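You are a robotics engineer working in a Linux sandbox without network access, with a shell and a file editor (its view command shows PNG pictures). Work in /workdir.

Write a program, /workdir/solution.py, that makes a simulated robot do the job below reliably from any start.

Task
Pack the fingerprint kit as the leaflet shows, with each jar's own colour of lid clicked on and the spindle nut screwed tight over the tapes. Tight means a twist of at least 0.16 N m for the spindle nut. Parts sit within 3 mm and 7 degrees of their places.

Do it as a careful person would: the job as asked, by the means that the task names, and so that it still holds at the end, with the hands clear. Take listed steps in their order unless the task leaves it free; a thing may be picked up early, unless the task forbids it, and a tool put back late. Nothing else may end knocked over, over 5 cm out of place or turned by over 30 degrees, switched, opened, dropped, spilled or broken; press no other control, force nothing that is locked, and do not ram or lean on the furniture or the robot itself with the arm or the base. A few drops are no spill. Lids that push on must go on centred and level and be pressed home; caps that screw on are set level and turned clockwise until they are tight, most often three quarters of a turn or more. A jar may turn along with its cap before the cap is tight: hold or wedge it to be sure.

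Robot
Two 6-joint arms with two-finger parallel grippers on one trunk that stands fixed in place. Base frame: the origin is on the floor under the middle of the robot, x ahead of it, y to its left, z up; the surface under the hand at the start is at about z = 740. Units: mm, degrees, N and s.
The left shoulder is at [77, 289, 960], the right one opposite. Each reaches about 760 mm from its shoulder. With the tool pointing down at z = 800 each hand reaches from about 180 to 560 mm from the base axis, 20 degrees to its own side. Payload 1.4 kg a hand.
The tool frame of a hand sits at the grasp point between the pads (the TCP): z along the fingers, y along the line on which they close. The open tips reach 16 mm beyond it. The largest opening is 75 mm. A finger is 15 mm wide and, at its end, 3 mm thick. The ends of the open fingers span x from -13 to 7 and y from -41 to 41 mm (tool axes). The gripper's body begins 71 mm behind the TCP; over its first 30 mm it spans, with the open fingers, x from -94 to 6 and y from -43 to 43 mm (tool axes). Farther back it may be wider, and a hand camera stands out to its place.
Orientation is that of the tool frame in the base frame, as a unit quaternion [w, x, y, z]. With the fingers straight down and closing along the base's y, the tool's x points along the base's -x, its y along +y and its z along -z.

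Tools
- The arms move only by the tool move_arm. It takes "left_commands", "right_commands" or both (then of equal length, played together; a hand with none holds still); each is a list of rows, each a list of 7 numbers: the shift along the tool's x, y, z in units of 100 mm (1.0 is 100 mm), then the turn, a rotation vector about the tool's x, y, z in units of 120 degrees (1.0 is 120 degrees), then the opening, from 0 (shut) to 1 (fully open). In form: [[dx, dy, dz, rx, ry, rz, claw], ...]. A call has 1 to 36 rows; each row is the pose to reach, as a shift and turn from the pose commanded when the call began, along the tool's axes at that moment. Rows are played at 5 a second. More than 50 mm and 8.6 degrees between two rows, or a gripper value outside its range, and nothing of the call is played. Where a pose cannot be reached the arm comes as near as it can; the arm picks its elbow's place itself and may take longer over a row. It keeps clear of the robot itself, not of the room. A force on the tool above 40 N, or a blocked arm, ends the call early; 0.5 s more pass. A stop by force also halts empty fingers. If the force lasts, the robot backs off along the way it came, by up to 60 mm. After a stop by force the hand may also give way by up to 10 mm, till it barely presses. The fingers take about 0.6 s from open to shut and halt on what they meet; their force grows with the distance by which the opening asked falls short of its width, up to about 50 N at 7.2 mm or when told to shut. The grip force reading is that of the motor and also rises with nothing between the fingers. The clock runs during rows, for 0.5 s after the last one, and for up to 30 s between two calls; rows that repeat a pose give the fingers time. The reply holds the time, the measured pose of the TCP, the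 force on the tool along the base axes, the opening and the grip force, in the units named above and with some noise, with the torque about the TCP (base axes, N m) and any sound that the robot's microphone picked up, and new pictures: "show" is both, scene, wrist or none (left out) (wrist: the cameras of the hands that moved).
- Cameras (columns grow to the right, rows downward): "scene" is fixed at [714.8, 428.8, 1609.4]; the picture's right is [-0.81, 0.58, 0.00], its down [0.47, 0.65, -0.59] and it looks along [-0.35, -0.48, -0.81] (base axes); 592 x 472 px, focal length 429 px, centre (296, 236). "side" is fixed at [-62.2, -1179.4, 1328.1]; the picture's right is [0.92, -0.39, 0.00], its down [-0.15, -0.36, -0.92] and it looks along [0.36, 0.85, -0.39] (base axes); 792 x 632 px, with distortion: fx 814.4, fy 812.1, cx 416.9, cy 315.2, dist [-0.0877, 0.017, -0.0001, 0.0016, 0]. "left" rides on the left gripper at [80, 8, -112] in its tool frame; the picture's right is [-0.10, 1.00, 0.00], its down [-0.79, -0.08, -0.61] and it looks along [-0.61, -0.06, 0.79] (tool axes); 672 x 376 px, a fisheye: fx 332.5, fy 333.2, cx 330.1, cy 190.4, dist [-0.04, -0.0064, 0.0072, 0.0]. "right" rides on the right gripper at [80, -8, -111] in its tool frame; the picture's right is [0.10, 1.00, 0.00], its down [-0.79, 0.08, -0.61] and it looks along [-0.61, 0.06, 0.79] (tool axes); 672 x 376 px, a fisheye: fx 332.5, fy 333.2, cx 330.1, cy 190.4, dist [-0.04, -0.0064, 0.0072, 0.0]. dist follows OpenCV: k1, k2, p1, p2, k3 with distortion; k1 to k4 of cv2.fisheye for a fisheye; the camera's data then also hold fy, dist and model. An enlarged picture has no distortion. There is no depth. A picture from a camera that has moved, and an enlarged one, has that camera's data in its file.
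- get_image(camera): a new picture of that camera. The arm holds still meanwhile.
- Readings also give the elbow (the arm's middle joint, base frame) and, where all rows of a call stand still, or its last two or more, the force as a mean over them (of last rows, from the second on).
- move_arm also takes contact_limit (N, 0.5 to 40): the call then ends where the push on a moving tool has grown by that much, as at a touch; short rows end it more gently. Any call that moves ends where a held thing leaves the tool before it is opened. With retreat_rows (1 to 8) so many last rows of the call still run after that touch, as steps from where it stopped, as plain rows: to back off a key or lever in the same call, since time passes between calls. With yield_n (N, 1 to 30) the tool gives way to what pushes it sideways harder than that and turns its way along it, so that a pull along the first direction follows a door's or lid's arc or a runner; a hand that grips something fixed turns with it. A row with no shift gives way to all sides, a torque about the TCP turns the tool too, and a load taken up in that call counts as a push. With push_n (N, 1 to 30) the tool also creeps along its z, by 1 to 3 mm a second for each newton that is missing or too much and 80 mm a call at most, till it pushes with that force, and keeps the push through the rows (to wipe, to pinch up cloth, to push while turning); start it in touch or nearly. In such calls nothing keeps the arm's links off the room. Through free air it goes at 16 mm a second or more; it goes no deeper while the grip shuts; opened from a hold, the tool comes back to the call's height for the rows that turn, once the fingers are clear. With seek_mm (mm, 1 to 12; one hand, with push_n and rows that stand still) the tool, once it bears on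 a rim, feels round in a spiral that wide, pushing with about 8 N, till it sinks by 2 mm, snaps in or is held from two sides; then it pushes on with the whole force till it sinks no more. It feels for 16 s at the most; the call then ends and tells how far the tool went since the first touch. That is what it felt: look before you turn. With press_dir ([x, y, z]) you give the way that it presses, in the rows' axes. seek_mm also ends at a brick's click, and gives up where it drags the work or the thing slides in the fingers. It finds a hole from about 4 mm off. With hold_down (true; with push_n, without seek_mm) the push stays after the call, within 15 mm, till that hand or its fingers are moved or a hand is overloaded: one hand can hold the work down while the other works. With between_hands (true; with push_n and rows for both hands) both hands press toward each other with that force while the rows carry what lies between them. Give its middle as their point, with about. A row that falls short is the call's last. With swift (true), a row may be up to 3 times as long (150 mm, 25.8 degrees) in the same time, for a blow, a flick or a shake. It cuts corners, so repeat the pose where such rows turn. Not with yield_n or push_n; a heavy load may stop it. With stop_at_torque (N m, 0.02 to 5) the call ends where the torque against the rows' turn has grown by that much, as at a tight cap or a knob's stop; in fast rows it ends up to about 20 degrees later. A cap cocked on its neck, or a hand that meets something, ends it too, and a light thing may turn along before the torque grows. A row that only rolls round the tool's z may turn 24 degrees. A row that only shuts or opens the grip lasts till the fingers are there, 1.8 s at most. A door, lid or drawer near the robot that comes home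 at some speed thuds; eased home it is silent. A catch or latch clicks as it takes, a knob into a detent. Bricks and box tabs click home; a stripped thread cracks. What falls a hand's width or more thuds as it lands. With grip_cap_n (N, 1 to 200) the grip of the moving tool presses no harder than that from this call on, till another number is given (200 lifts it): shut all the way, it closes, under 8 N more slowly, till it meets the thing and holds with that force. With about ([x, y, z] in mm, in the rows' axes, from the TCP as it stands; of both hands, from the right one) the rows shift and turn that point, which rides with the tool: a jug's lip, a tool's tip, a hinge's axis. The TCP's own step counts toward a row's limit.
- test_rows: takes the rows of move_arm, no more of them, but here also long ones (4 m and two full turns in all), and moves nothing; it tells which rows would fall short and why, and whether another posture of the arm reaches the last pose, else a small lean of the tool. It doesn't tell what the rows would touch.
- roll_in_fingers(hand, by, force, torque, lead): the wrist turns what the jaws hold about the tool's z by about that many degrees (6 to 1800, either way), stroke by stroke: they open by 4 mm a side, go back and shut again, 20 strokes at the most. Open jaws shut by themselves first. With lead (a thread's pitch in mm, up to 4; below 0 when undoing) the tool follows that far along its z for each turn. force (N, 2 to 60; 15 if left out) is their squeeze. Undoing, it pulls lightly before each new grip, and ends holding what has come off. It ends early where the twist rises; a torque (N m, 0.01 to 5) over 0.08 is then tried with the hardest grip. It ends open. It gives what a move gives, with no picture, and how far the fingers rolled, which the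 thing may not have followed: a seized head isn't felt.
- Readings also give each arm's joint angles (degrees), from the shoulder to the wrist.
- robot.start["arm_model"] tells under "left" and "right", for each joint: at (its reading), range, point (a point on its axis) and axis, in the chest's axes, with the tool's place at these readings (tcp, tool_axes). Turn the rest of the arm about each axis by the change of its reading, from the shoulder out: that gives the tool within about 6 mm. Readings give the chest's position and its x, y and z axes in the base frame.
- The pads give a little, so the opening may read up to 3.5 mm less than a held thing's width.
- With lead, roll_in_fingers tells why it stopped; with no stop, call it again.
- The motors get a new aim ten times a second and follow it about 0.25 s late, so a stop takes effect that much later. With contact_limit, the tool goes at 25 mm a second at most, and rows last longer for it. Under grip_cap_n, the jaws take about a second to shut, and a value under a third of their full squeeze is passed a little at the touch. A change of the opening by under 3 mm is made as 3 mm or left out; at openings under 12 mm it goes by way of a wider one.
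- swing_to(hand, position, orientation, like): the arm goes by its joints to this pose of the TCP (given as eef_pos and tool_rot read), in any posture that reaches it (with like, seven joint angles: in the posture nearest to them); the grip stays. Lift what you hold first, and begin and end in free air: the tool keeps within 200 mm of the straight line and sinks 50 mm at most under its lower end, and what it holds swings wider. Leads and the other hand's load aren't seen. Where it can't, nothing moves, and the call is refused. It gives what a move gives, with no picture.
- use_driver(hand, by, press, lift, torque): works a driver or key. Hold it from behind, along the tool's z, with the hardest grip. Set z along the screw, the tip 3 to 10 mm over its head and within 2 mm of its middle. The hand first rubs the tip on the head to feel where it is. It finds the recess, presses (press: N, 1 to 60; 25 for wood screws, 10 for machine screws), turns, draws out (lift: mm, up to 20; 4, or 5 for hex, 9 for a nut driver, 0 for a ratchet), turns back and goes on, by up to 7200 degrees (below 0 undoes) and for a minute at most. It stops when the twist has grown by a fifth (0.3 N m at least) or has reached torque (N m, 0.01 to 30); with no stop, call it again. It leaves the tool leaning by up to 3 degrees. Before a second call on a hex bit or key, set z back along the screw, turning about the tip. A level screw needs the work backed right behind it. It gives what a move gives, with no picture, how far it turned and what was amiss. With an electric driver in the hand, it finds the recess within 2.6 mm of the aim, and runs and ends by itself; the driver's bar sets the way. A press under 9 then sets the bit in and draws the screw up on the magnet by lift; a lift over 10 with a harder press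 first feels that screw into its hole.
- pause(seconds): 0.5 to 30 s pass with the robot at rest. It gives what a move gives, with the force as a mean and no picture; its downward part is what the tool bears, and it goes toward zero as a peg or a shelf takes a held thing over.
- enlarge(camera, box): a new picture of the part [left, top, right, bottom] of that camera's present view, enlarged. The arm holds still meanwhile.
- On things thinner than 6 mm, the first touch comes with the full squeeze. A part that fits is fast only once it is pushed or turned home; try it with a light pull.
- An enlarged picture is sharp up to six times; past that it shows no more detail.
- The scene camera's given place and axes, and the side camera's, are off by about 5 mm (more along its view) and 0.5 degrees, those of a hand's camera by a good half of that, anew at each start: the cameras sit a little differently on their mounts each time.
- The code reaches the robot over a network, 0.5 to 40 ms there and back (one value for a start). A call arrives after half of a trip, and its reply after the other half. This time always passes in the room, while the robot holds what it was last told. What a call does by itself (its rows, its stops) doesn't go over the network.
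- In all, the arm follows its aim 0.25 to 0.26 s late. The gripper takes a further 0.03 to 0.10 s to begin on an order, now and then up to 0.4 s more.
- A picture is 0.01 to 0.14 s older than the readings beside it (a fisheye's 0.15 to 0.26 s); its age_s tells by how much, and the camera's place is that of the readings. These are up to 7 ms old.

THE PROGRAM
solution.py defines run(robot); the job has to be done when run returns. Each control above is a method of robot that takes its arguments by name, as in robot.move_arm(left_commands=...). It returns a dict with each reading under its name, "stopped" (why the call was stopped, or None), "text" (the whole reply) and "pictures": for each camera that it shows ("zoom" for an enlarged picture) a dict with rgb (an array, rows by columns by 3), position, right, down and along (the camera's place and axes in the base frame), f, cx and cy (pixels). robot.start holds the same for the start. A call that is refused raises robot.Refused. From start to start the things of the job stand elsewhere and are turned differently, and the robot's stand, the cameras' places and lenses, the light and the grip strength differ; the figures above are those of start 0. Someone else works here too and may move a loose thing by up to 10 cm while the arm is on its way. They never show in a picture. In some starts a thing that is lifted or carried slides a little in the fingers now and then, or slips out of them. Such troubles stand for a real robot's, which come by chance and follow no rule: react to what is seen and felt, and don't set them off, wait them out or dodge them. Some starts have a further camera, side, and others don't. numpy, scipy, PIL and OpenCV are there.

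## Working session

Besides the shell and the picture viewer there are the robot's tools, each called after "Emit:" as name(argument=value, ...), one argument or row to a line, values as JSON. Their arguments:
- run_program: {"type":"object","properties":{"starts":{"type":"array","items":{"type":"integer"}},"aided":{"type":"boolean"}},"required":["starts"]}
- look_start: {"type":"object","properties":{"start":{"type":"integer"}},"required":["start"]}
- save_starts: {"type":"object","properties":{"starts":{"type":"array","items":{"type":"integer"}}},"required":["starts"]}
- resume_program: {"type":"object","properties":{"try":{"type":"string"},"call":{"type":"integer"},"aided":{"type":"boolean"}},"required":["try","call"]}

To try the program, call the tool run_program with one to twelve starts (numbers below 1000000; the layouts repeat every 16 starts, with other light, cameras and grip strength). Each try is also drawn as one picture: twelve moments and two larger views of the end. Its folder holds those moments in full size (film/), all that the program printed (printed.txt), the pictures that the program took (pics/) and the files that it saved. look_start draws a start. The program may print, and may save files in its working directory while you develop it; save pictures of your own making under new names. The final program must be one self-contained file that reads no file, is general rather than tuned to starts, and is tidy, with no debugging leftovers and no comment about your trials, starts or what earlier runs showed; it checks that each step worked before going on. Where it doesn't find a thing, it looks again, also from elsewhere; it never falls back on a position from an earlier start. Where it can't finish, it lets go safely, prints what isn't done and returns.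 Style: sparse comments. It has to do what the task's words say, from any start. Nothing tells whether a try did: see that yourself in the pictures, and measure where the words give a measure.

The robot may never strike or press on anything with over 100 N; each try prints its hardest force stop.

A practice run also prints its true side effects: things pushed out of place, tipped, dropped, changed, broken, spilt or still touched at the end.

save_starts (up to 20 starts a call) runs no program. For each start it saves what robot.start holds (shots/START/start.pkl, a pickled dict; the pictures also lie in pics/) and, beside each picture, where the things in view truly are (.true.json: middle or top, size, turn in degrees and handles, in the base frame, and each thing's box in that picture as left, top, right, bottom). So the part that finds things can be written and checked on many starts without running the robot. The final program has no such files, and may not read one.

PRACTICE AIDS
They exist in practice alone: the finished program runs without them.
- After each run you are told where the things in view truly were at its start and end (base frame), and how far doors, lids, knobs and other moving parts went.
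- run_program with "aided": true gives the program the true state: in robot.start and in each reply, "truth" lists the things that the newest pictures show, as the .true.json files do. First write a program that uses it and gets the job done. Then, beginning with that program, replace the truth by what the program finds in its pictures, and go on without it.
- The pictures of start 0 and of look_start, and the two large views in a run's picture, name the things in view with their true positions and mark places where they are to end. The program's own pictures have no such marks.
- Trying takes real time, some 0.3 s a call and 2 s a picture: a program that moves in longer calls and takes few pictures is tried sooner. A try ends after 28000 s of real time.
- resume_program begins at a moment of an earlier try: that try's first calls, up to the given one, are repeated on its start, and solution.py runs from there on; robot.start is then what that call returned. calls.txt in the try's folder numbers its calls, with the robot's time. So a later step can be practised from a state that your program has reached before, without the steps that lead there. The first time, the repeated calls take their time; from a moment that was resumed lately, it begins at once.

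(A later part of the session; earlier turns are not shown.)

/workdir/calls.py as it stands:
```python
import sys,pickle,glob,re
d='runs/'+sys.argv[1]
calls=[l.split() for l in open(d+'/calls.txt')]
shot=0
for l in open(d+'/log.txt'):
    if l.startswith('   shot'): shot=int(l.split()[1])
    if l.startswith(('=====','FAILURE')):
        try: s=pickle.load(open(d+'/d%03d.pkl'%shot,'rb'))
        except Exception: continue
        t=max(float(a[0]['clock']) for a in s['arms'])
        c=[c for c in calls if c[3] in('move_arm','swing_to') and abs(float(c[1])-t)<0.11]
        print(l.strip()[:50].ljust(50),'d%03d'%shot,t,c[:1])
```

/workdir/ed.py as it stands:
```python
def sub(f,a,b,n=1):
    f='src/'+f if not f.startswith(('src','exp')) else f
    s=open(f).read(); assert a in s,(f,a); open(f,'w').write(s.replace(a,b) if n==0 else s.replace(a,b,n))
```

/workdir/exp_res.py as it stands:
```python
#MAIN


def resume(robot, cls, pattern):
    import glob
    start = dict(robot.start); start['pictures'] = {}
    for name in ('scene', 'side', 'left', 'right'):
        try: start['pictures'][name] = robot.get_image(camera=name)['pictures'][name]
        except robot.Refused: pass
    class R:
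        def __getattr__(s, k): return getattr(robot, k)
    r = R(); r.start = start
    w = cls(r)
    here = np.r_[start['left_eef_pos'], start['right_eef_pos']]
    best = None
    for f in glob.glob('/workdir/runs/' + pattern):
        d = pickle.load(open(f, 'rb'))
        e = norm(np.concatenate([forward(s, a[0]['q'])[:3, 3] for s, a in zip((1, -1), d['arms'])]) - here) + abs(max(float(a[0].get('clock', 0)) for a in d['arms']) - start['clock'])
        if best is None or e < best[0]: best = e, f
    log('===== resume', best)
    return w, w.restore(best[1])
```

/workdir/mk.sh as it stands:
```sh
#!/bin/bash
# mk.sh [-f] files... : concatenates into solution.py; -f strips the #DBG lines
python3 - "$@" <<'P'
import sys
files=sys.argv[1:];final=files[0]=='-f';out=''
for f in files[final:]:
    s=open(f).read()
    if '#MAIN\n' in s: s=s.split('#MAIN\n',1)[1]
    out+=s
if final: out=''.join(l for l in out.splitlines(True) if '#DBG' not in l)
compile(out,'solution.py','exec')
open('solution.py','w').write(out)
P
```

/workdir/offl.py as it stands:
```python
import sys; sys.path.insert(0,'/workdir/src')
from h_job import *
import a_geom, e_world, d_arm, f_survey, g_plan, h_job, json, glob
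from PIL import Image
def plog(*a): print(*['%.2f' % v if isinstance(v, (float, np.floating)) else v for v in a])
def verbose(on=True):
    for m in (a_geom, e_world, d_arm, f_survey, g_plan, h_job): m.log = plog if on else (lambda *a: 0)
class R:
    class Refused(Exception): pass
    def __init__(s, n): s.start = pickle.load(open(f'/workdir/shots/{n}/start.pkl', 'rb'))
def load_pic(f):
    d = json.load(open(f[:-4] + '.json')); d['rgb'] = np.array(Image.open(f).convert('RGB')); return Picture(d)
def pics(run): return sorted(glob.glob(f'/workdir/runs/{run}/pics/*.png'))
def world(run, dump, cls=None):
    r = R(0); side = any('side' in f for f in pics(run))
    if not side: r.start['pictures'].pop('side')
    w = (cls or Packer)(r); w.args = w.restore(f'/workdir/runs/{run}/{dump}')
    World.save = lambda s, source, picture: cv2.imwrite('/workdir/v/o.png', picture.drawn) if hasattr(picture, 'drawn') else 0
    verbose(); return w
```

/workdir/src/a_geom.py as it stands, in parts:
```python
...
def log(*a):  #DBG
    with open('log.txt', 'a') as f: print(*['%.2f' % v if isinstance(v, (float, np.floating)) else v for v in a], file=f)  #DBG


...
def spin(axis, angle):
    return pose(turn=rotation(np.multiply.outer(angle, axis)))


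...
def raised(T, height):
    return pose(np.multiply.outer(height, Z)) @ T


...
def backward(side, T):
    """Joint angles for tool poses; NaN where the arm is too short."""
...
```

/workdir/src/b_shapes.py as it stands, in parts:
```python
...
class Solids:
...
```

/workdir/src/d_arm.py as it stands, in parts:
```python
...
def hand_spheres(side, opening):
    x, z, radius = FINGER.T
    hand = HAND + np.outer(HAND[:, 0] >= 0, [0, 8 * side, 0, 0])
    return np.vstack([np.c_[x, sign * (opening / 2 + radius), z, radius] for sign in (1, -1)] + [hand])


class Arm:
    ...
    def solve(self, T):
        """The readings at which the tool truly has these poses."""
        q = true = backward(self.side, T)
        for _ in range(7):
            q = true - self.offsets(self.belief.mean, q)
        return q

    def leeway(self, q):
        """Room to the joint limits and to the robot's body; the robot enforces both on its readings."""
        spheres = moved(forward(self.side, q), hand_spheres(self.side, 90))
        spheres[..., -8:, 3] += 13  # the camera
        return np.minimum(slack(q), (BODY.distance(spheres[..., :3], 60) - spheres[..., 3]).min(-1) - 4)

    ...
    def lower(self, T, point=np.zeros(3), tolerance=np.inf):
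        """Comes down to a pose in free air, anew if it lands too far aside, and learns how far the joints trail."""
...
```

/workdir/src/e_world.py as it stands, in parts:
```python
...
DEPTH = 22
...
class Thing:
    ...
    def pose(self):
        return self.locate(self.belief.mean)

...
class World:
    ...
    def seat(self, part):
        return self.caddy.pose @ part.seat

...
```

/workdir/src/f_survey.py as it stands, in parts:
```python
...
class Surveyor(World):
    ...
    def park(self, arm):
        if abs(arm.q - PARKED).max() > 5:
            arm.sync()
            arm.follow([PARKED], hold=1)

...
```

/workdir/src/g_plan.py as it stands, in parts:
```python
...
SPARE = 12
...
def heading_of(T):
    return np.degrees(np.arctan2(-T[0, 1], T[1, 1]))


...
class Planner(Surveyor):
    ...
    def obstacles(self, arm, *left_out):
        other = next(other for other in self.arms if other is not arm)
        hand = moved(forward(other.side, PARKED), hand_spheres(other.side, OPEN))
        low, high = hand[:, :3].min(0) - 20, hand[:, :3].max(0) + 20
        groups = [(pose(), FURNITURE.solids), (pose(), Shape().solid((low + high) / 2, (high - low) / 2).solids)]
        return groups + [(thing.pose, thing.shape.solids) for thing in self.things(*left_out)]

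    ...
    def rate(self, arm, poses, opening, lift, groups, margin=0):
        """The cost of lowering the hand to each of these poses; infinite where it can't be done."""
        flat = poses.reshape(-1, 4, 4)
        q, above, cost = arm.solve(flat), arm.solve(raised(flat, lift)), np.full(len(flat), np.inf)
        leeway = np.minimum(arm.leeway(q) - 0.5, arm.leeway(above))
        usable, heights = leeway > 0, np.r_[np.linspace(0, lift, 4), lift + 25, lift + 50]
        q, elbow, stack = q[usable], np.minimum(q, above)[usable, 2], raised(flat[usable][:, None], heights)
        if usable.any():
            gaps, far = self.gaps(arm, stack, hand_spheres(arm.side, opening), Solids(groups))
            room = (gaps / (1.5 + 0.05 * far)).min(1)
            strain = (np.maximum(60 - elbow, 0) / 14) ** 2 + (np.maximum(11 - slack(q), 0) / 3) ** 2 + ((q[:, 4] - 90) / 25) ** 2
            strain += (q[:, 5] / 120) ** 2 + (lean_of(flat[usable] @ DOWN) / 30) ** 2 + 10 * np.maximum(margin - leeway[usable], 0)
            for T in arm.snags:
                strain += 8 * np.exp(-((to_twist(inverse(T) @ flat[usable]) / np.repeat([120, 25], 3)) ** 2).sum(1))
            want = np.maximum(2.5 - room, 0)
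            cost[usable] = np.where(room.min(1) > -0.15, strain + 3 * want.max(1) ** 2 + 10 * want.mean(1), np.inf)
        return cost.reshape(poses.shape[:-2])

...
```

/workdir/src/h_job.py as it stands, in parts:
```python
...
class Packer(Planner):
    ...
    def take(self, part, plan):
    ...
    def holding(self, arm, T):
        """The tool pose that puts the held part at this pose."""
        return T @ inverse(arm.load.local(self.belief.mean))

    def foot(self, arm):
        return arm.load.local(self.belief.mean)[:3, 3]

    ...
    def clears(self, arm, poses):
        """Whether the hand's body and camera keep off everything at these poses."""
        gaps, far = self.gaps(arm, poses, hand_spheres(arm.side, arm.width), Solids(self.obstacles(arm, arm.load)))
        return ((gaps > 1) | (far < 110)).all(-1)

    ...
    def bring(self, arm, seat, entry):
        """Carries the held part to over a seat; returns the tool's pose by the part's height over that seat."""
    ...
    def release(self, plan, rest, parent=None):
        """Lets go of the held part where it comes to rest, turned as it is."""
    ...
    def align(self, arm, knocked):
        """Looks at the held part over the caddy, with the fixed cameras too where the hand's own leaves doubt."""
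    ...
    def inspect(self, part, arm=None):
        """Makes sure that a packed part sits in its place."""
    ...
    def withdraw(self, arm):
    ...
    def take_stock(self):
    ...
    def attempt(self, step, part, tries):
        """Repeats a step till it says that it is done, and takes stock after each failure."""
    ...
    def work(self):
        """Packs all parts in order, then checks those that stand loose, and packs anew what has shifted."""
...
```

```bash
cd /workdir && cat > exp_tip.py <<'E'
#MAIN


def tip(packer, part, aside):
    plan = packer.plan(part)
    packer.way, packer.setbacks = plan, 0
    packer.take(part, plan)
    arm = plan.arm
    target = packer.bring(arm, lambda: packer.seat(part) @ pose([0, aside, 0]), DEPTH)
    for h in (DEPTH + 13, DEPTH + 2):
        packer.align(arm, False); arm.lower(target(h), packer.foot(arm), 1.2)
    packer.release(plan, packer.seat(part), packer.caddy)
    part.done = True
    log('TIPPED', part.name)
    try: packer.inspect(part, arm)
    except Failure as f: log('FAILURE', f); packer.unsure = True


def run(robot):
    packer, _ = resume(robot, Packer, '069_start*/d*.pkl')
    packer.unsure = False
    for name in list(packer.parts)[9:]:
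        packer.given_up += (name,)
    for name, aside in (('white cards', 5), ('black cards', -5), ('ink box', 4)):
        part = packer.parts[name]
        try:
            if packer.unsure: packer.take_stock()
            part.done = False
            tip(packer, part, aside)
        except Exception as e:
            log('FAILURE (tip)', name, __import__('traceback').format_exc()); packer.unsure = True
    packer.work()
    for arm in packer.arms:
        packer.withdraw(arm); packer.park(arm)
    print('Not done:', [p.name for p in list(packer.parts.values())[:9] if not p.done or p.name in packer.given_up])
E
python3 calls.py 069_start144 | head -30; ./mk.sh src/[a-h]*.py exp_res.py exp_tip.py
```

```text
===== white jar 35.50                              d040 134.6 [['70', '134.6', 's', 'move_arm']]
===== red jar 41.10                                d048 172.7 [['93', '172.7', 's', 'move_arm']]
===== black lid 46.22                              d056 209.1 [['116', '209.1', 's', 'move_arm']]
===== white lid 50.45                              d063 249.9 [['141', '249.9', 's', 'move_arm']]
===== red lid 54.84                                d068 285.8 [['163', '285.8', 's', 'move_arm']]
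===== white cards 59.81                            d077 331.2 [['194', '331.2', 's', 'move_arm']]
===== black cards 63.81                            d085 370.5 [['218', '370.5', 's', 'move_arm']]
===== ink box 65.92                                d091 401.9 [['239', '401.9', 's', 'move_arm']]
===== lower tape 67.76                             d097 434.4 [['263', '434.4', 's', 'move_arm']]
===== upper tape 71.27                             d107 475.8 [['292', '475.8', 's', 'move_arm']]
===== spindle nut 74.05                            d113 515.6 [['314', '515.6', 's', 'move_arm']]
===== torch 87.66                                  d139 840.8 [['446', '840.8', 's', 'move_arm']]
===== loupe 92.29                                  d147 882.4 [['469', '882.4', 's', 'move_arm']]
===== outer brush 98.36                            d157 917.8 [['494', '917.8', 's', 'move_arm']]
===== inner brush 102.55                           d163 957.3 [['517', '957.3', 's', 'move_arm']]
===== wand 108.84                                  d169 991.8 [['538', '991.8', 's', 'move_arm']]
===== white cards 118.65                           d181 1029.9 [['565', '1029.9', 's', 'move_arm']]
===== black cards 119.56                           d183 1036.4 [['568', '1036.4', 's', 'move_arm']]
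===== ink box 120.24                               d185 1036.4 [['568', '1036.4', 's', 'move_arm']]
===== torch 120.80                                 d187 1036.4 [['568', '1036.4', 's', 'move_arm']]
===== loupe 121.47                                 d189 1036.4 [['568', '1036.4', 's', 'move_arm']]
===== outer brush 122.25                           d191 1036.4 [['568', '1036.4', 's', 'move_arm']]
===== inner brush 122.74                           d193 1036.4 [['568', '1036.4', 's', 'move_arm']]
===== wand 123.32                                  d195 1036.4 [['568', '1036.4', 's', 'move_arm']]
```

Emit:
resume_program(
  try="069_start144",
  call=194,
)

```text
start 144: the program ran to its end; ended at 1957 s after 1054 calls; force stops 0; side effects: none; picture: runs/073_start144/film.png
truly, at the start (base frame, mm): kit caddy middle [383.0, -36.0, 788.0], turned 5.0 degrees; powder jar middle [244.0, 143.0, 763.0], turned -52.0 degrees; powder jar middle [378.0, 354.0, 763.0], turned -165.0 degrees; powder jar middle [554.0, 276.0, 763.0], turned 99.0 degrees; powder brush middle [454.0, 245.0, 813.0], turned -94.0 degrees; powder brush middle [447.0, 141.0, 813.0], turned -94.0 degrees; magnetic wand middle [451.0, 193.0, 797.0], turned -94.0 degrees; card pack middle [407.0, -379.0, 781.0], turned -120.0 degrees; card pack middle [383.0, -421.0, 781.0], turned -120.0 degrees; ink box middle [431.0, -337.0, 781.0], turned -120.0 degrees; ultraviolet torch middle [553.0, -347.0, 783.0], turned 137.0 degrees; brass loupe middle [547.0, -223.0, 762.0], turned -136.0 degrees; lifting tape roll middle [271.0, -316.0, 752.0], turned 0.0 degrees; lifting tape roll middle [232.0, -424.0, 752.0], turned -110.0 degrees; jar lid middle [370.0, 265.0, 747.0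], turned 87.0 degrees; jar lid middle [360.0, 162.0, 747.0], turned -32.0 degrees
truly, at the end (base frame, mm): kit caddy middle [383.0, -36.0, 788.0], turned 5.0 degrees; powder jar middle [263.0, -88.0, 775.0], turned -126.0 degrees; powder jar middle [327.0, -82.0, 775.0], turned -145.0 degrees; powder jar middle [392.0, -75.0, 775.0], turned 60.0 degrees; powder brush middle [454.0, 245.0, 813.0], turned -94.0 degrees; powder brush middle [447.0, 141.0, 813.0], turned -94.0 degrees; magnetic wand middle [451.0, 193.0, 797.0], turned -94.0 degrees; card pack middle [356.0, -375.0, 781.0], turned -78.0 degrees; card pack middle [371.0, -458.0, 762.0], turned 102.0 degrees; ink box middle [528.0, -62.0, 785.0], turned 5.0 degrees; ultraviolet torch middle [553.0, -347.0, 783.0], turned 137.0 degrees; brass loupe middle [547.0, -223.0, 762.0], turned -136.0 degrees; lifting tape roll middle [271.0, -316.0, 752.0], turned 0.0 degrees; lifting tape roll middle [232.0, -424.0, 752.0], turned -110.0 degrees; jar lid middle [263.0, -88.0, 796.0], turned -19.0 degrees; jar lid middle [327.0, -82.0, 796.0], turned -31.0 degrees
white cards: the way there is blocked
white cards: the way there is blocked
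white cards: the way there is blocked
white cards: the way there is blocked
white cards: the way there is blocked
white cards: the way there is blocked
white cards: the way there is blocked
white cards: the way there is blocked
white cards: the way there is blocked
white cards: the way there is blocked
white cards: the way there is blocked
white cards: the way there is blocked
white cards: the way there is blocked
white cards: the way there is blocked
white cards: the way there is blocked
white cards: the way there is blocked
black cards: it has slipped out of the fingers
black cards: it is not where it was seen
black cards: the fingers did not close on it
black cards: the hand does not get to its place
black cards: the hand does not get to its place
black cards: the fingers did not close on it
black cards: no grip reaches it
black cards: no grip reaches it
black cards: no grip reaches it
black cards: no grip reaches it
black cards: no grip reaches it
ink box: it is not where it was seen
Not done: ['white cards', 'black cards']
```

```bash
cd /workdir; grep -v "REPLY {.truth\|joints allow\|^      \|REPLY {'stops so\|^direct\|^   shot" runs/073_start144/log.txt | cut -c1-190 | head -170
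```

```text
===== resume (np.float64(1.4629888077532451), '/workdir/runs/069_start144/d077.pkl')
plan white cards 4.71 right Grip(width=56, tips=44, heading=0) pitch -0.00 heading 59.90 site None q [ -6.41  28.12 109.93  37.13  90.06 -67.84]
  travel left [ 206.19  412.73 1053.36] via 0.00 0.00 850.73 440.00 1.38 [1.   0.86 1.  ]
  travel right [ 408.46 -373.64  860.44] via 0.00 0.00 860.44 800.00 1.78 [1. 1. 1.]
    lower [-0.8  -0.97 -0.85] dq [-0.42  2.    1.95 -3.48  0.    0.  ] err [ 0.03  0.19 -0.53  0.54 -0.2   0.2 ]
    lower [-0.22  0.34 -0.56] dq [ 0.45  3.78  2.56 -6.1   0.    0.  ] err [-0.11 -0.12  0.04 -0.03 -0.11 -0.07]
  off [-0.2   0.33  0.55 -0.13  0.02 -0.16]
  gripped 55.70
  in hand [-0.19 -0.01  2.14  0.26  0.75 -0.2 ] 55.70
FAILURE (tip) white cards Traceback (most recent call last):
  File "solution.py", line 2002, in run
    tip(packer, part, aside)
    ~~~^^^^^^^^^^^^^^^^^^^^^
  File "solution.py", line 1982, in tip
    target = packer.bring(arm, lambda: packer.seat(part) @ pose([0, aside, 0]), DEPTH)
  File "solution.py", line 1679, in bring
    raise Failure('its place is out of reach')
<run_path>.Failure: its place is out of reach

plan black cards 11.11 right Grip(width=56, tips=44, heading=0) pitch 10.00 heading -119.82 site None q [-23.84  22.66 116.49  37.19 100.19  95.  ]
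  travel right [ 386.29 -413.1   861.2 ] via 0.00 0.00 911.20 800.00 1.15 [0.8  0.8  0.45]
    DOUBT black cards right share [0.85] [0.88] merit 14.54 18.01 [ 0.63  0.41  0.12  0.03  0.03 -0.52]
    DOUBT black cards right+scene+side share [0.85 0.96 0.  ] [0.88 0.92 0.  ] merit 34.92 38.81 [ 0.45  0.43  0.11  0.03  0.03 -0.48]
    lower [ 0.26 -0.57 -0.95] dq [-0.26  1.98  2.82 -4.59  0.    0.73] err [ 0.1  -0.18  0.04  0.18  0.04  0.1 ]
    lower [ 0.2   0.16 -0.41] dq [ 0.31  3.61  3.27 -6.85  0.    0.  ] err [ 0.04  0.01 -0.07  0.1  -0.   -0.33]
  off [0.28 0.1  0.36 0.02 0.13 0.44]
  gripped 55.70
  in hand [ 0.41 -0.09  2.39 -0.2   0.03  0.67] 55.70
  bring 4.86 [28.41 52.41 65.83 47.94 92.7  21.94]
FAILURE (tip) black cards Traceback (most recent call last):
  File "solution.py", line 2002, in run
    tip(packer, part, aside)
    ~~~^^^^^^^^^^^^^^^^^^^^^
  File "solution.py", line 1982, in tip
    target = packer.bring(arm, lambda: packer.seat(part) @ pose([0, aside, 0]), DEPTH)
  File "solution.py", line 1682, in bring
    self.travel(arm, target(entry + 26 + 12 * (arm.load.kind.shape is TAPE)))
    ~~~~~~~~~~~^^^^^^^^^^^^^^^^^^^^^^^^^^^^^^^^^^^^^^^^^^^^^^^^^^^^^^^^^^^^^^
  File "solution.py", line 1549, in travel
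    raise Failure('the way there is blocked')
<run_path>.Failure: the way there is blocked

plan ink box 15.50 right Grip(width=16, tips=42, heading=90) pitch -10.00 heading -29.69 site None q [-10.24  45.33  83.86  55.69  85.82  17.7 ]
FAILURE (tip) ink box Traceback (most recent call last):
  File "solution.py", line 2002, in run
    tip(packer, part, aside)
    ~~~^^^^^^^^^^^^^^^^^^^^^
  File "solution.py", line 1980, in tip
    packer.take(part, plan)
    ~~~~~~~~~~~^^^^^^^^^^^^
  File "solution.py", line 1621, in take
    self.reach_for(part, plan)
    ~~~~~~~~~~~~~~^^^^^^^^^^^^
  File "solution.py", line 1604, in reach_for
    self.travel(arm, target(lift), min(OPEN, plan.grip.width + SPARE))
    ~~~~~~~~~~~^^^^^^^^^^^^^^^^^^^^^^^^^^^^^^^^^^^^^^^^^^^^^^^^^^^^^^^
  File "solution.py", line 1549, in travel
    raise Failure('the way there is blocked')
<run_path>.Failure: the way there is blocked

===== checked 8.03
===== white cards 8.03
  bring 4.86 [28.94 52.97 64.62 48.3  92.8  22.43]
FAILURE white cards the way there is blocked 
  bring 4.86 [28.94 52.97 64.62 48.3  92.8  22.43]
FAILURE white cards the way there is blocked 
  bring -0.67 [67.48 53.98 64.36 52.32 97.48 66.59]
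FAILURE white cards the way there is blocked 
  bring -0.67 [ 29.64  -7.8  155.83  18.93  93.84  28.59]
FAILURE white cards the way there is blocked 
  bring -0.67 [ 14.31  25.29 116.4   24.22  91.57  13.38]
FAILURE white cards the way there is blocked 
  bring -0.67 [67.48 53.97 64.36 52.32 97.48 66.59]
FAILURE white cards the way there is blocked 
FAILURE white cards the way there is blocked 
FAILURE white cards the way there is blocked 
FAILURE white cards the way there is blocked 
FAILURE white cards the way there is blocked 
FAILURE white cards the way there is blocked 
FAILURE white cards the way there is blocked 
FAILURE white cards the way there is blocked 
FAILURE white cards the way there is blocked 
FAILURE white cards the way there is blocked 
FAILURE white cards the way there is blocked 
===== black cards 49.89
  travel right [ 213.31 -391.26 1039.6 ] via 0.00 0.00 930.67 800.00 1.14 [0.45 0.92 1.  ]
gone ['white cards', 'black cards']
found white cards 0.53 [ 412.31 -369.87] 67.50 next [0. 0.]
found black cards 0.71 [ 380.17 -414.16] 46.00 next [0. 0.]
found spindle nut 0.80 [ 302.  -178.3] 0.00 next [0.   0.31]
fallen white cards 0.93 0.93
fallen black cards 1.19 1.19
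plan black cards 5.66 right Grip(width=56, tips=44, heading=0) pitch 10.00 heading 51.92 site None q [-18.89  24.37 114.3   34.92  81.42 -72.11]
  travel right [ 385.4  -417.35  860.62] via 0.00 0.00 860.62 800.00 1.76 [1. 1. 1.]
  colour 0.71 share [0.22, 0.32, 0.48] [95, 70, 53]
    lower [-0.1  -0.33  0.01] dq [ 0.    1.8   2.56 -4.36  0.    0.  ] err [ 0.02  0.2  -0.29  0.3  -0.01  0.05]
  colour 0.70 share [0.27, 0.57, 0.56] [95, 64, 36]
    lower [ 6.04 -5.1   5.51] dq [-0.05  3.86  2.94 -6.52  0.    0.  ] err [ 0.01  0.53  0.67  0.27 -0.98  0.63]
    REPLY {'stopped': 'stopped in row 3 (right hand): the held thing left the tool; the commanded pose is now the measured one', 'stopped in row 3 (right hand)': 'the held thing left the too
FAILURE black cards it has slipped out of the fingers 
  travel right [ 212.63 -390.79 1038.02] via 0.00 0.00 878.65 800.00 2.20 [1. 1. 1.]
gone []
plan black cards 6.11 right Grip(width=56, tips=44, heading=0) pitch 10.00 heading -127.51 site None q [-22.93  25.62 112.76  42.6  100.21 103.61]
  travel right [ 388.63 -411.89  858.56] via 0.00 0.00 858.56 800.00 1.73 [1. 1. 1.]
  colour 0.43 share [0.23, 0.18] [91, 28]
FAILURE black cards it is not where it was seen 
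  travel right [ 212.87 -391.29 1037.56] via 0.00 0.00 919.21 800.00 2.20 [1. 1. 1.]
gone ['black cards']
found black cards 0.66 [ 374.06 -410.08] 57.00 next [0. 0.]
found spindle nut 0.85 [ 302.   -178.83] 0.00 next [0.   0.31]
fallen black cards 0.88 0.88
plan black cards 12.25 right Grip(width=56, tips=44, heading=0) pitch 10.00 heading 49.36 site None q [-18.16  21.21 118.96  31.76  81.2  -68.78]
  travel right [ 376.1  -408.72  860.69] via 0.00 0.00 860.69 800.00 1.79 [1. 1. 1.]
    DOUBT black cards right share [0.13] [0.54] merit -16.23 3.93 [ 2.2  -4.64  0.48  0.38 -0.11 -5.27]
    DOUBT black cards right+scene+side share [0.13 0.47 0.48] [0.54 0.21 0.24] merit -12.24 -10.21 [ 2.07 -4.9   0.5   0.14 -0.03 -5.45]
    lower [-0.68 -1.36  0.37] dq [-0.74  2.83  0.94 -4.4   0.    5.19] err [ 0.03 -0.18  0.3  -0.43 -0.25  0.28]
    DOUBT black cards right share [0.4] [0.52] merit -5.14 3.20 [ 0.62  0.25  0.3   0.09 -0.04 -2.46]
    DOUBT black cards right+scene+side share [0.4  0.09 0.16] [0.51 0.17 0.12] merit -34.29 -21.32 [ 0.61  0.26  0.3   0.1  -0.03 -2.44]
    lower [-0.54  0.12  0.06] dq [ 0.42  3.65  3.44 -7.64  0.    2.82] err [-0.03 -0.1   0.14 -0.23 -0.07  0.02]
  off [ 0.34  0.38 -0.11 -0.35 -0.12 -0.04]
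  gripped 38.70
FAILURE black cards the fingers did not close on it 
  travel right [ 213.08 -391.42 1037.46] via 0.00 0.00 868.51 800.00 2.20 [1. 1. 1.]
gone ['white cards', 'black cards', 'ink box']
found white cards 0.53 [ 357.04 -368.32] 104.50 next [0. 0.]
found black cards 0.73 [ 357.19 -418.31] 106.50 next [0. 0.]
found ink box 0.73 [ 350.28 -323.32] 100.00 next [0. 0.]
found spindle nut 0.83 [ 302.   -180.56] 0.00 next [0.   0.33]
fallen white cards 1.15 1.15
fallen black cards 0.65 0.93 [ 354.85 -421.29  788.  ] [0. 1. 0.] [0.97 0.23]
lettering [np.float64(0.11503668524452369), np.float64(0.15377443668567056)]
fallen ink box 1.26 1.26
plan black cards 26.84 right Grip(width=16, tips=42, heading=90) pitch -30.00 heading 16.87 site None q [-50.03  10.68 153.98 -17.23  40.01 -54.26]
  travel right [ 332.94 -428.34  851.77] via 0.00 0.00 851.77 800.00 1.05 [1.   0.69 0.88]
  colour 0.65 share [0.45, 0.49] [95, 140]
    lower [ 0.01  0.62 -0.08] dq [ 0.44  4.22  2.13 -6.58  0.    0.  ] err [ 0.01 -0.13  0.13 -0.32  0.1   0.37]
    DOUBT black cards right+scene+side share [0.49 0.47 0.  ] [0.59 0.1  0.  ] merit -18.33 -15.43 [-0.22  0.03  3.81  1.3   0.12  0.91]
    lower [ 0.31  0.97 -0.47] dq [-0.52  7.66  2.66 -9.87  1.35 -0.98] err [-0.05 -0.29  0.13 -0.01  0.25 -0.03]
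  off [ 0.09  0.76  0.76 -0.31 -0.1   0.19]
  gripped 15.60
    DOUBT black cards right share [0.72] [0.8] merit 2.72 8.30 [-1.07 -1.37  2.42 -0.79  0.03 -0.98]
    DOUBT black cards right+scene+side share [0.72 0.12 0.  ] [0.8  0.38 0.  ] merit -9.19 5.68 [-0.76 13.62 -0.53 11.19 -0.   -0.45]
  in hand [-0.76 12.77 -0.16 11.18 -0.   -0.46] 15.60
  bring -83.94 [ 17.51  47.06  82.53  41.91  70.65 100.98]
  travel right [493.26 -67.13 858.89] via 0.00 0.00 878.52 800.00 1.10 [0.63 0.72 0.8 ]
    DOUBT black cards right share [0.67] [0.78] merit 0.62 10.94 [-1.19 -0.25  3.86 -0.59  0.42 -0.11]
    DOUBT black cards right+scene+side share [0.67 0.   0.33] [0.71 0.06 0.88] merit -14.51 12.60 [  0.19 -10.36   1.45 -11.17   0.    -0.07]
  align [  1.   -13.98  48.71] 12.14 +- [0.16 2.47 1.12 2.32 0.1  0.25] force [-1.7 -0.6  1.8] cams 3
    lower [-0.5  -1.36 -1.24] dq [ -3.64   1.47   6.45  -9.07 -12.28  -2.6 ] err [-0.08  0.05 -0.04 -0.07 -0.64  0.01]
    DOUBT black cards right share [0.67] [0.92] merit 10.53 17.00 [-0.45 -4.54  3.11 -0.88  0.2   0.75]
    DOUBT black cards right+scene+side share [0.67 0.   0.  ] [0.92 0.   0.  ] merit 10.53 17.02 [-0.44 -4.55  3.11 -0.88  0.2   0.76]
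  align [-0.66 -6.21 37.02] 1.46 +- [0.18 1.76 0.45 1.71 0.14 0.33] force [-5.9 -0.7  0.4] cams 3
    lower [-0.02 -1.82 -0.81] dq [ 0.55  1.03  2.03 -4.14 -1.34  1.51] err [ 0.05  0.    0.08 -0.26 -0.48 -0.02]
    lower [-0.02  0.16  0.94] dq [ 0.03  0.86  0.54 -1.77  0.    0.  ] err [ 0.04 -0.09  0.38 -0.45  0.1   0.09]
  crept 7 25.94 [-1.97  3.77 19.24] force 6.40
  RIM
  align [-0.6  -0.57 44.65] 1.38 +- [0.15 1.43 0.42 1.39 0.11 0.26] force [ 0.2  0.7 -4.1] cams 3
    lower [-0.15 -0.31 -0.47] dq [ 0.87  0.79  0.59 -1.87  1.34  0.  ] err [ 0.03 -0.06  0.03 -0.05 -0.08 -0.1 ]
  align [-0.4   2.07 35.21] 1.71 +- [0.14 1.26 0.4  1.22 0.11 0.23] force [-3.  -1.1  1.1] cams 1
  watched [-0.4   2.07 35.2 ] 1.71
    lower [-0.87  3.7   4.66] dq [ 0.42  0.74  0.32 -1.04  1.74  0.61] err [ 0.    0.28  0.02 -0.13  1.2  -0.2 ]
    lower [-0.95  0.29  3.22] dq [ 0.23  0.76  0.74 -1.91  0.    0.  ] err [-0.03  0.27  0.29 -0.77  0.21 -0.03]
    lower [-1.89  0.74  1.83] dq [ 0.36  0.94  0.65 -2.04  0.    0.  ] err [ 0.07  0.04  0.17 -0.63  0.64 -0.06]
    lower [-0.64  0.05  1.36] dq [ 0.42  0.42  1.16 -2.32  0.    0.  ] err [ 0.05  0.06  0.17 -0.42  0.26 -0.03]
  crept 7 26.36 [-0.6   0.22 25.95] force 6.10
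  RIM
    DOUBT black cards right+scene+side share [0.61 0.   0.  ] [0.63 0.   0.  ] merit -12.90 10.10 [-0.1  -1.89 -0.11 -0.41 -0.04  0.02]
  align [-0.95 -1.32 44.96] 0.49 +- [0.16 1.3  0.73 1.31 0.11 0.26] force [ 4.   1.4 -2.9] cams 3
    lower [ 0.47  0.13 -1.1 ] dq [ 0.49  1.33  0.43 -2.28  0.    0.  ] err [-0.    0.02 -0.35  0.61 -0.05 -0.03]
  NOT SEEN in hand
```

View /workdir/runs/073_start144/film.png

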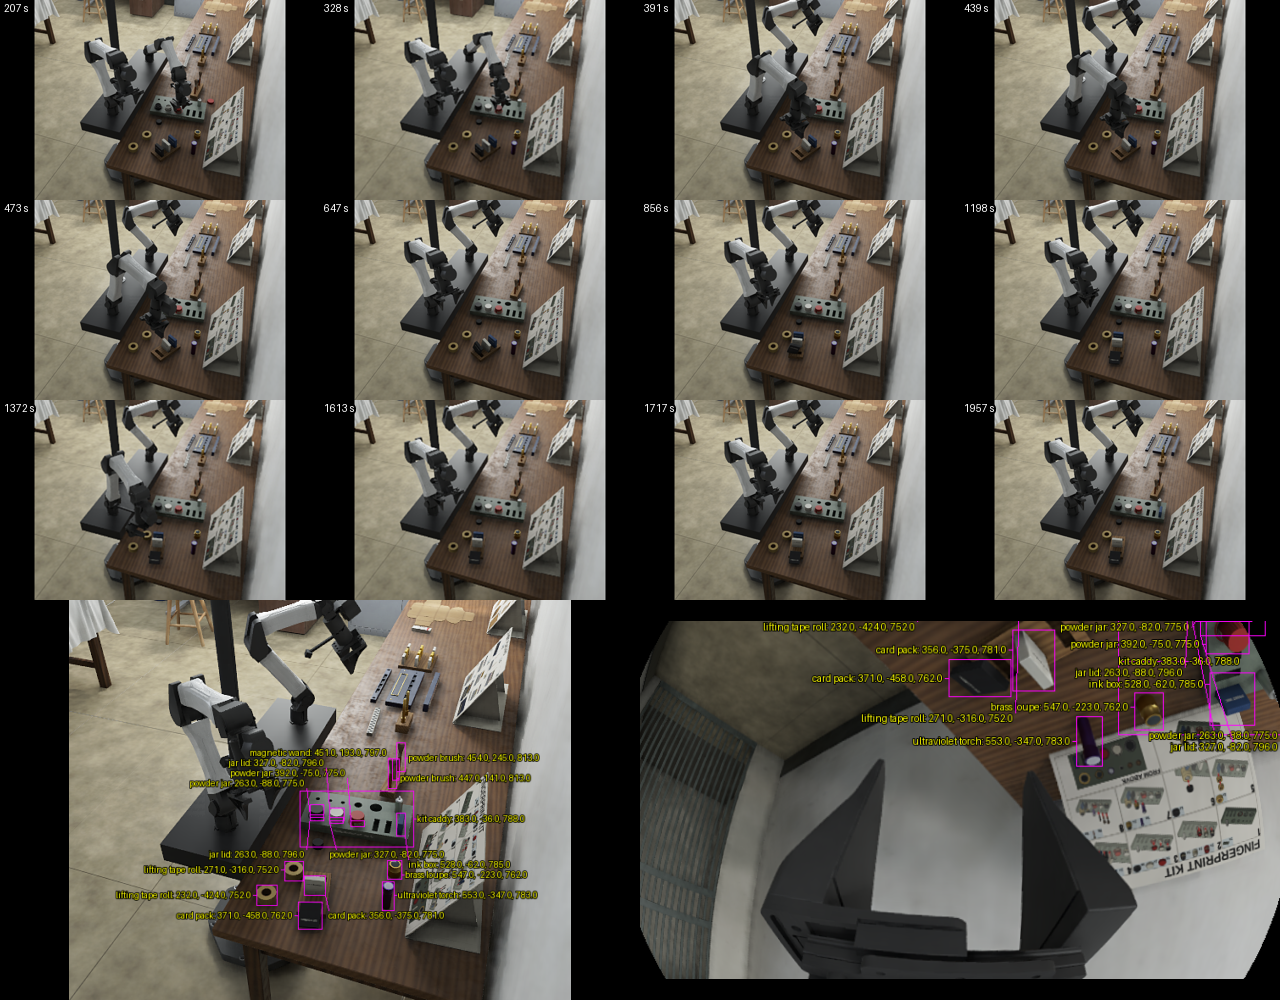

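```bash
cd /workdir && ls runs/073_start144/h*.pkl | head -3; cat > t76.py <<'E'
from offl import *
run='073_start144'
f=sorted(glob.glob(f'/workdir/runs/{run}/h*.pkl'))[0].split('/')[-1]
w=world(run,f); arm=w.arms[1]; p=arm.load; print(p.name)
for aside in (0,2,5,-5):
    T=w.seat(p)@pose([0,aside,0])
    turns=spin(Z,np.array([0.,180])); poses=w.holding(arm,T@turns); obs=w.obstacles(arm,p)
    print(aside,'clears',w.clears(arm,poses),[w.rate(arm,raised(poses,s),arm.width+SPARE,DEPTH+25,obs) for s in (1,4,8)], arm.leeway(arm.solve(poses)))
    for P in poses:
        gaps,far=w.gaps(arm,P[None],hand_spheres(arm.side,arm.width+12),Solids(obs)); i=np.argsort(gaps[0])[:3]; print('    ',heading_of(P),gaps[0,i],far[0,i],i)
E
python3 t76.py
```

```text
runs/073_start144/h080.pkl
runs/073_start144/h085.pkl
runs/073_start144/h219.pkl
white cards
0 clears [ True  True] [array([ inf, 1.92]), array([ inf, 1.95]), array([inf, inf])] [-35.5  26. ]
     -174.46774231584476 [20.74 20.74 20.74] [38.53 38.53 38.21] [ 0 25  1]
     5.532257684155238 [20.74 20.74 20.74] [38.53 38.53 38.21] [ 0 25  1]
2 clears [ True  True] [array([ inf, 1.98]), array([inf, inf]), array([inf, inf])] [-35.25  26.  ]
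     -174.46774231584476 [20.74 20.74 20.74] [38.53 38.53 38.21] [ 0 25  1]
     5.532257684155238 [20.74 20.74 20.74] [38.53 38.53 38.21] [ 0 25  1]
5 clears [ True  True] [array([inf, inf]), array([inf, inf]), array([inf, inf])] [-34.88  26.  ]
     -174.46774231584476 [20.74 20.74 20.74] [38.53 38.53 38.21] [ 0 25  1]
     5.532257684155238 [20.74 20.74 20.74] [38.53 38.53 38.21] [ 0 25  1]
-5 clears [ True  True] [array([inf, 1.8]), array([ inf, 1.82]), array([ inf, 1.86])] [-36.13  26.  ]
     -174.46774231584476 [20.74 20.74 20.74] [38.53 38.53 38.21] [25  0 26]
     5.532257684155238 [20.74 20.74 20.74] [38.53 38.53 38.21] [ 0 25  1]
```

```bash
cd /workdir && cat >> t76.py <<'E'
T=w.seat(p)@pose([0,5,0]); P=w.holding(arm,T@turns)[1]
for h in (0,20,47,60,72,85,97):
    Q=raised(P,h); gaps,far=w.gaps(arm,Q[None],hand_spheres(arm.side,arm.width+12),Solids(obs)); i=np.argmin(gaps[0]/(1.5+.05*far[0]))
    print(h,backward(arm.side,Q),arm.solve(Q),arm.leeway(arm.solve(Q)),gaps[0,i],far[0,i],i,gaps.shape)
E
python3 t76.py | tail -7; sed -n '/^def backward/,/^def slack/p' src/a_geom.py
```

```text
0 [29.36 61.02 51.08 67.85 90.02 23.83] [29.74 56.16 59.24 59.79 88.88 22.88] 26.0 38.0 387.58690505741424 87 (1, 98)
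20 [29.36 60.19 48.1  71.66 90.02 23.83] [29.69 55.24 56.26 63.64 88.89 22.82] 23.3597324113925 38.0 378.59399292728 87 (1, 98)
47 [29.36 59.88 42.56 77.51 90.02 23.83] [29.6  54.81 50.71 69.5  88.93 22.72] 17.503421882382327 38.0 365.95931162398256 87 (1, 98)
60 [29.36 60.19 38.99 80.76 90.02 23.83] [29.55 55.07 47.15 72.72 88.96 22.65] 14.282297987436252 38.0 359.49112427394067 87 (1, 98)
72 [29.36 60.92 34.86 84.17 90.02 23.83] [29.49 55.73 43.02 76.08 88.99 22.58] 10.924901193267274 38.0 353.07795910174355 87 (1, 98)
85 [29.36 62.54 28.72 88.69 90.02 23.83] [29.4  57.28 36.88 80.5  89.04 22.47] 6.504417894612672 38.0 345.1108053676122 87 (1, 98)
97 [29.36 67.32 16.38 96.25 90.02 23.83] [nan nan nan nan nan nan] -99.0 38.0 333.09692304928495 87 (1, 98)
def backward(side, T):
    """Joint angles for tool poses; NaN where the arm is too short."""
    wrist = T[..., :3, 3] - 166.3 * T[..., :3, 2] - 44 * T[..., :3, 0] - shoulder(side)
    swing = np.arctan2(wrist[..., 1], wrist[..., 0])
    R = spin(-Z, np.degrees(swing)) @ T @ DOWN
    tip = np.arctan2(R[..., 0, 2], R[..., 2, 2])
    out = np.hypot(wrist[..., 0], wrist[..., 1]) - 20 + 74 * np.sin(tip)
    up = wrist[..., 2] + 74 * np.cos(tip)
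    upper, lower = 264, np.hypot(245, 60)
    cosine = (out ** 2 + up ** 2 - upper ** 2 - lower ** 2) / (2 * upper * lower)
    bend = np.arccos(np.where(abs(cosine) <= 1, cosine, np.nan))
    q2 = np.arctan2(out, up) - np.arctan2(lower * np.sin(bend), upper + lower * np.cos(bend))
    q3 = bend + np.arctan2(60, 245)
    q5 = np.pi / 2 - side * np.arcsin(np.clip(R[..., 1, 2], -1, 1))
    q6 = side * np.arctan2(R[..., 1, 0], R[..., 1, 1])
    return np.degrees(np.stack([-side * swing, q2, q3, tip - q2 - q3 + np.pi, q5, q6], -1))


def slack(q):
```

```bash
cd /workdir && python3 - <<'E'
from ed import sub
sub('g_plan.py', "room = (gaps / (1.5 + 0.05 * far)).min(1)", "room = np.nan_to_num(gaps / (1.5 + 0.05 * far)).min(1)")
sub('exp_tip.py', """packer.unsure = True
    packer.work()""", """packer.unsure = True
            if packer.carrier: packer.attempt(packer.put_back, part, 3)
    packer.work()""")
E
python3 t76.py | grep clears; ./mk.sh src/[a-h]*.py exp_res.py exp_tip.py
```

```text
0 clears [ True  True] [array([ inf, 1.92]), array([ inf, 1.95]), array([  inf, 22.06])] [-35.5  26. ]
2 clears [ True  True] [array([ inf, 1.98]), array([  inf, 22.03]), array([  inf, 22.14])] [-35.25  26.  ]
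5 clears [ True  True] [array([  inf, 22.06]), array([  inf, 22.14]), array([  inf, 22.26])] [-34.88  26.  ]
-5 clears [ True  True] [array([inf, 1.8]), array([ inf, 1.82]), array([ inf, 1.86])] [-36.13  26.  ]
```

Emit:
resume_program(
  try="069_start144",
  call=194,
)

```text
start 144: the program ran to its end; ended at 4200 s after 2309 calls; force stops 0; side effects: none; picture: runs/074_start144/film.png
truly, at the start (base frame, mm): kit caddy middle [383.0, -36.0, 788.0], turned 5.0 degrees; powder jar middle [244.0, 143.0, 763.0], turned -52.0 degrees; powder jar middle [378.0, 354.0, 763.0], turned -165.0 degrees; powder jar middle [554.0, 276.0, 763.0], turned 99.0 degrees; powder brush middle [454.0, 245.0, 813.0], turned -94.0 degrees; powder brush middle [447.0, 141.0, 813.0], turned -94.0 degrees; magnetic wand middle [451.0, 193.0, 797.0], turned -94.0 degrees; card pack middle [407.0, -379.0, 781.0], turned -120.0 degrees; card pack middle [383.0, -421.0, 781.0], turned -120.0 degrees; ink box middle [431.0, -337.0, 781.0], turned -120.0 degrees; ultraviolet torch middle [553.0, -347.0, 783.0], turned 137.0 degrees; brass loupe middle [547.0, -223.0, 762.0], turned -136.0 degrees; lifting tape roll middle [271.0, -316.0, 752.0], turned 0.0 degrees; lifting tape roll middle [232.0, -424.0, 752.0], turned -110.0 degrees; jar lid middle [370.0, 265.0, 747.0], turned 87.0 degrees; jar lid middle [360.0, 162.0, 747.0], turned -32.0 degrees
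truly, at the end (base frame, mm): kit caddy middle [383.0, -36.0, 788.0], turned 5.0 degrees; powder jar middle [263.0, -88.0, 775.0], turned -126.0 degrees; powder jar middle [327.0, -82.0, 775.0], turned -145.0 degrees; powder jar middle [392.0, -75.0, 775.0], turned 60.0 degrees; powder brush middle [454.0, 245.0, 813.0], turned -94.0 degrees; powder brush middle [447.0, 141.0, 813.0], turned -94.0 degrees; magnetic wand middle [451.0, 193.0, 797.0], turned -94.0 degrees; card pack middle [453.0, -70.0, 785.0], turned -175.0 degrees; card pack middle [491.0, -66.0, 791.0], turned -175.0 degrees; ink box middle [492.0, -139.0, 748.0], turned -160.0 degrees; ultraviolet torch middle [553.0, -347.0, 783.0], turned 137.0 degrees; brass loupe middle [547.0, -223.0, 762.0], turned -136.0 degrees; lifting tape roll middle [271.0, -316.0, 752.0], turned 0.0 degrees; lifting tape roll middle [232.0, -424.0, 752.0], turned -110.0 degrees; jar lid middle [263.0, -88.0, 796.0], turned -19.0 degrees; jar lid middle [327.0, -82.0, 796.0], turned -31.0 degrees
white cards: the fingers did not close on it
white cards: the fingers did not close on it
white cards: the arm was stopped on its way down
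black cards: a pose is out of reach
black cards: it has slipped out of the fingers
black cards: the fingers did not close on it
black cards: a pose is out of reach
white cards: it does not sit right
black cards: it does not sit right
white cards: the fingers did not close on it
white cards: it is not where it was seen
white cards: it has slipped out of the fingers
white cards: it does not sit right
white cards: the fingers did not close on it
white cards: it does not go in
white cards: it does not go in
black cards: the hand does not get to its place
black cards: it has swivelled too far in the fingers
black cards: the way there is blocked
black cards: the way there is blocked
black cards: the way there is blocked
black cards: the way there is blocked
black cards: the way there is blocked
black cards: the way there is blocked
black cards: the way there is blocked
black cards: the way there is blocked
black cards: the way there is blocked
black cards: the way there is blocked
black cards: the way there is blocked
black cards: the way there is blocked
black cards: the way there is blocked
black cards: the way there is blocked
ink box: it did not stay in its place
ink box: no grip reaches it
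ink box: no grip reaches it
ink box: no grip reaches it
ink box: no grip reaches it
ink box: no grip reaches it
ink box: no grip reaches it
ink box: no grip reaches it
ink box: no grip reaches it
ink box: no grip reaches it
ink box: no grip reaches it
ink box: no grip reaches it
ink box: no grip reaches it
Not done: ['black cards', 'ink box']
```

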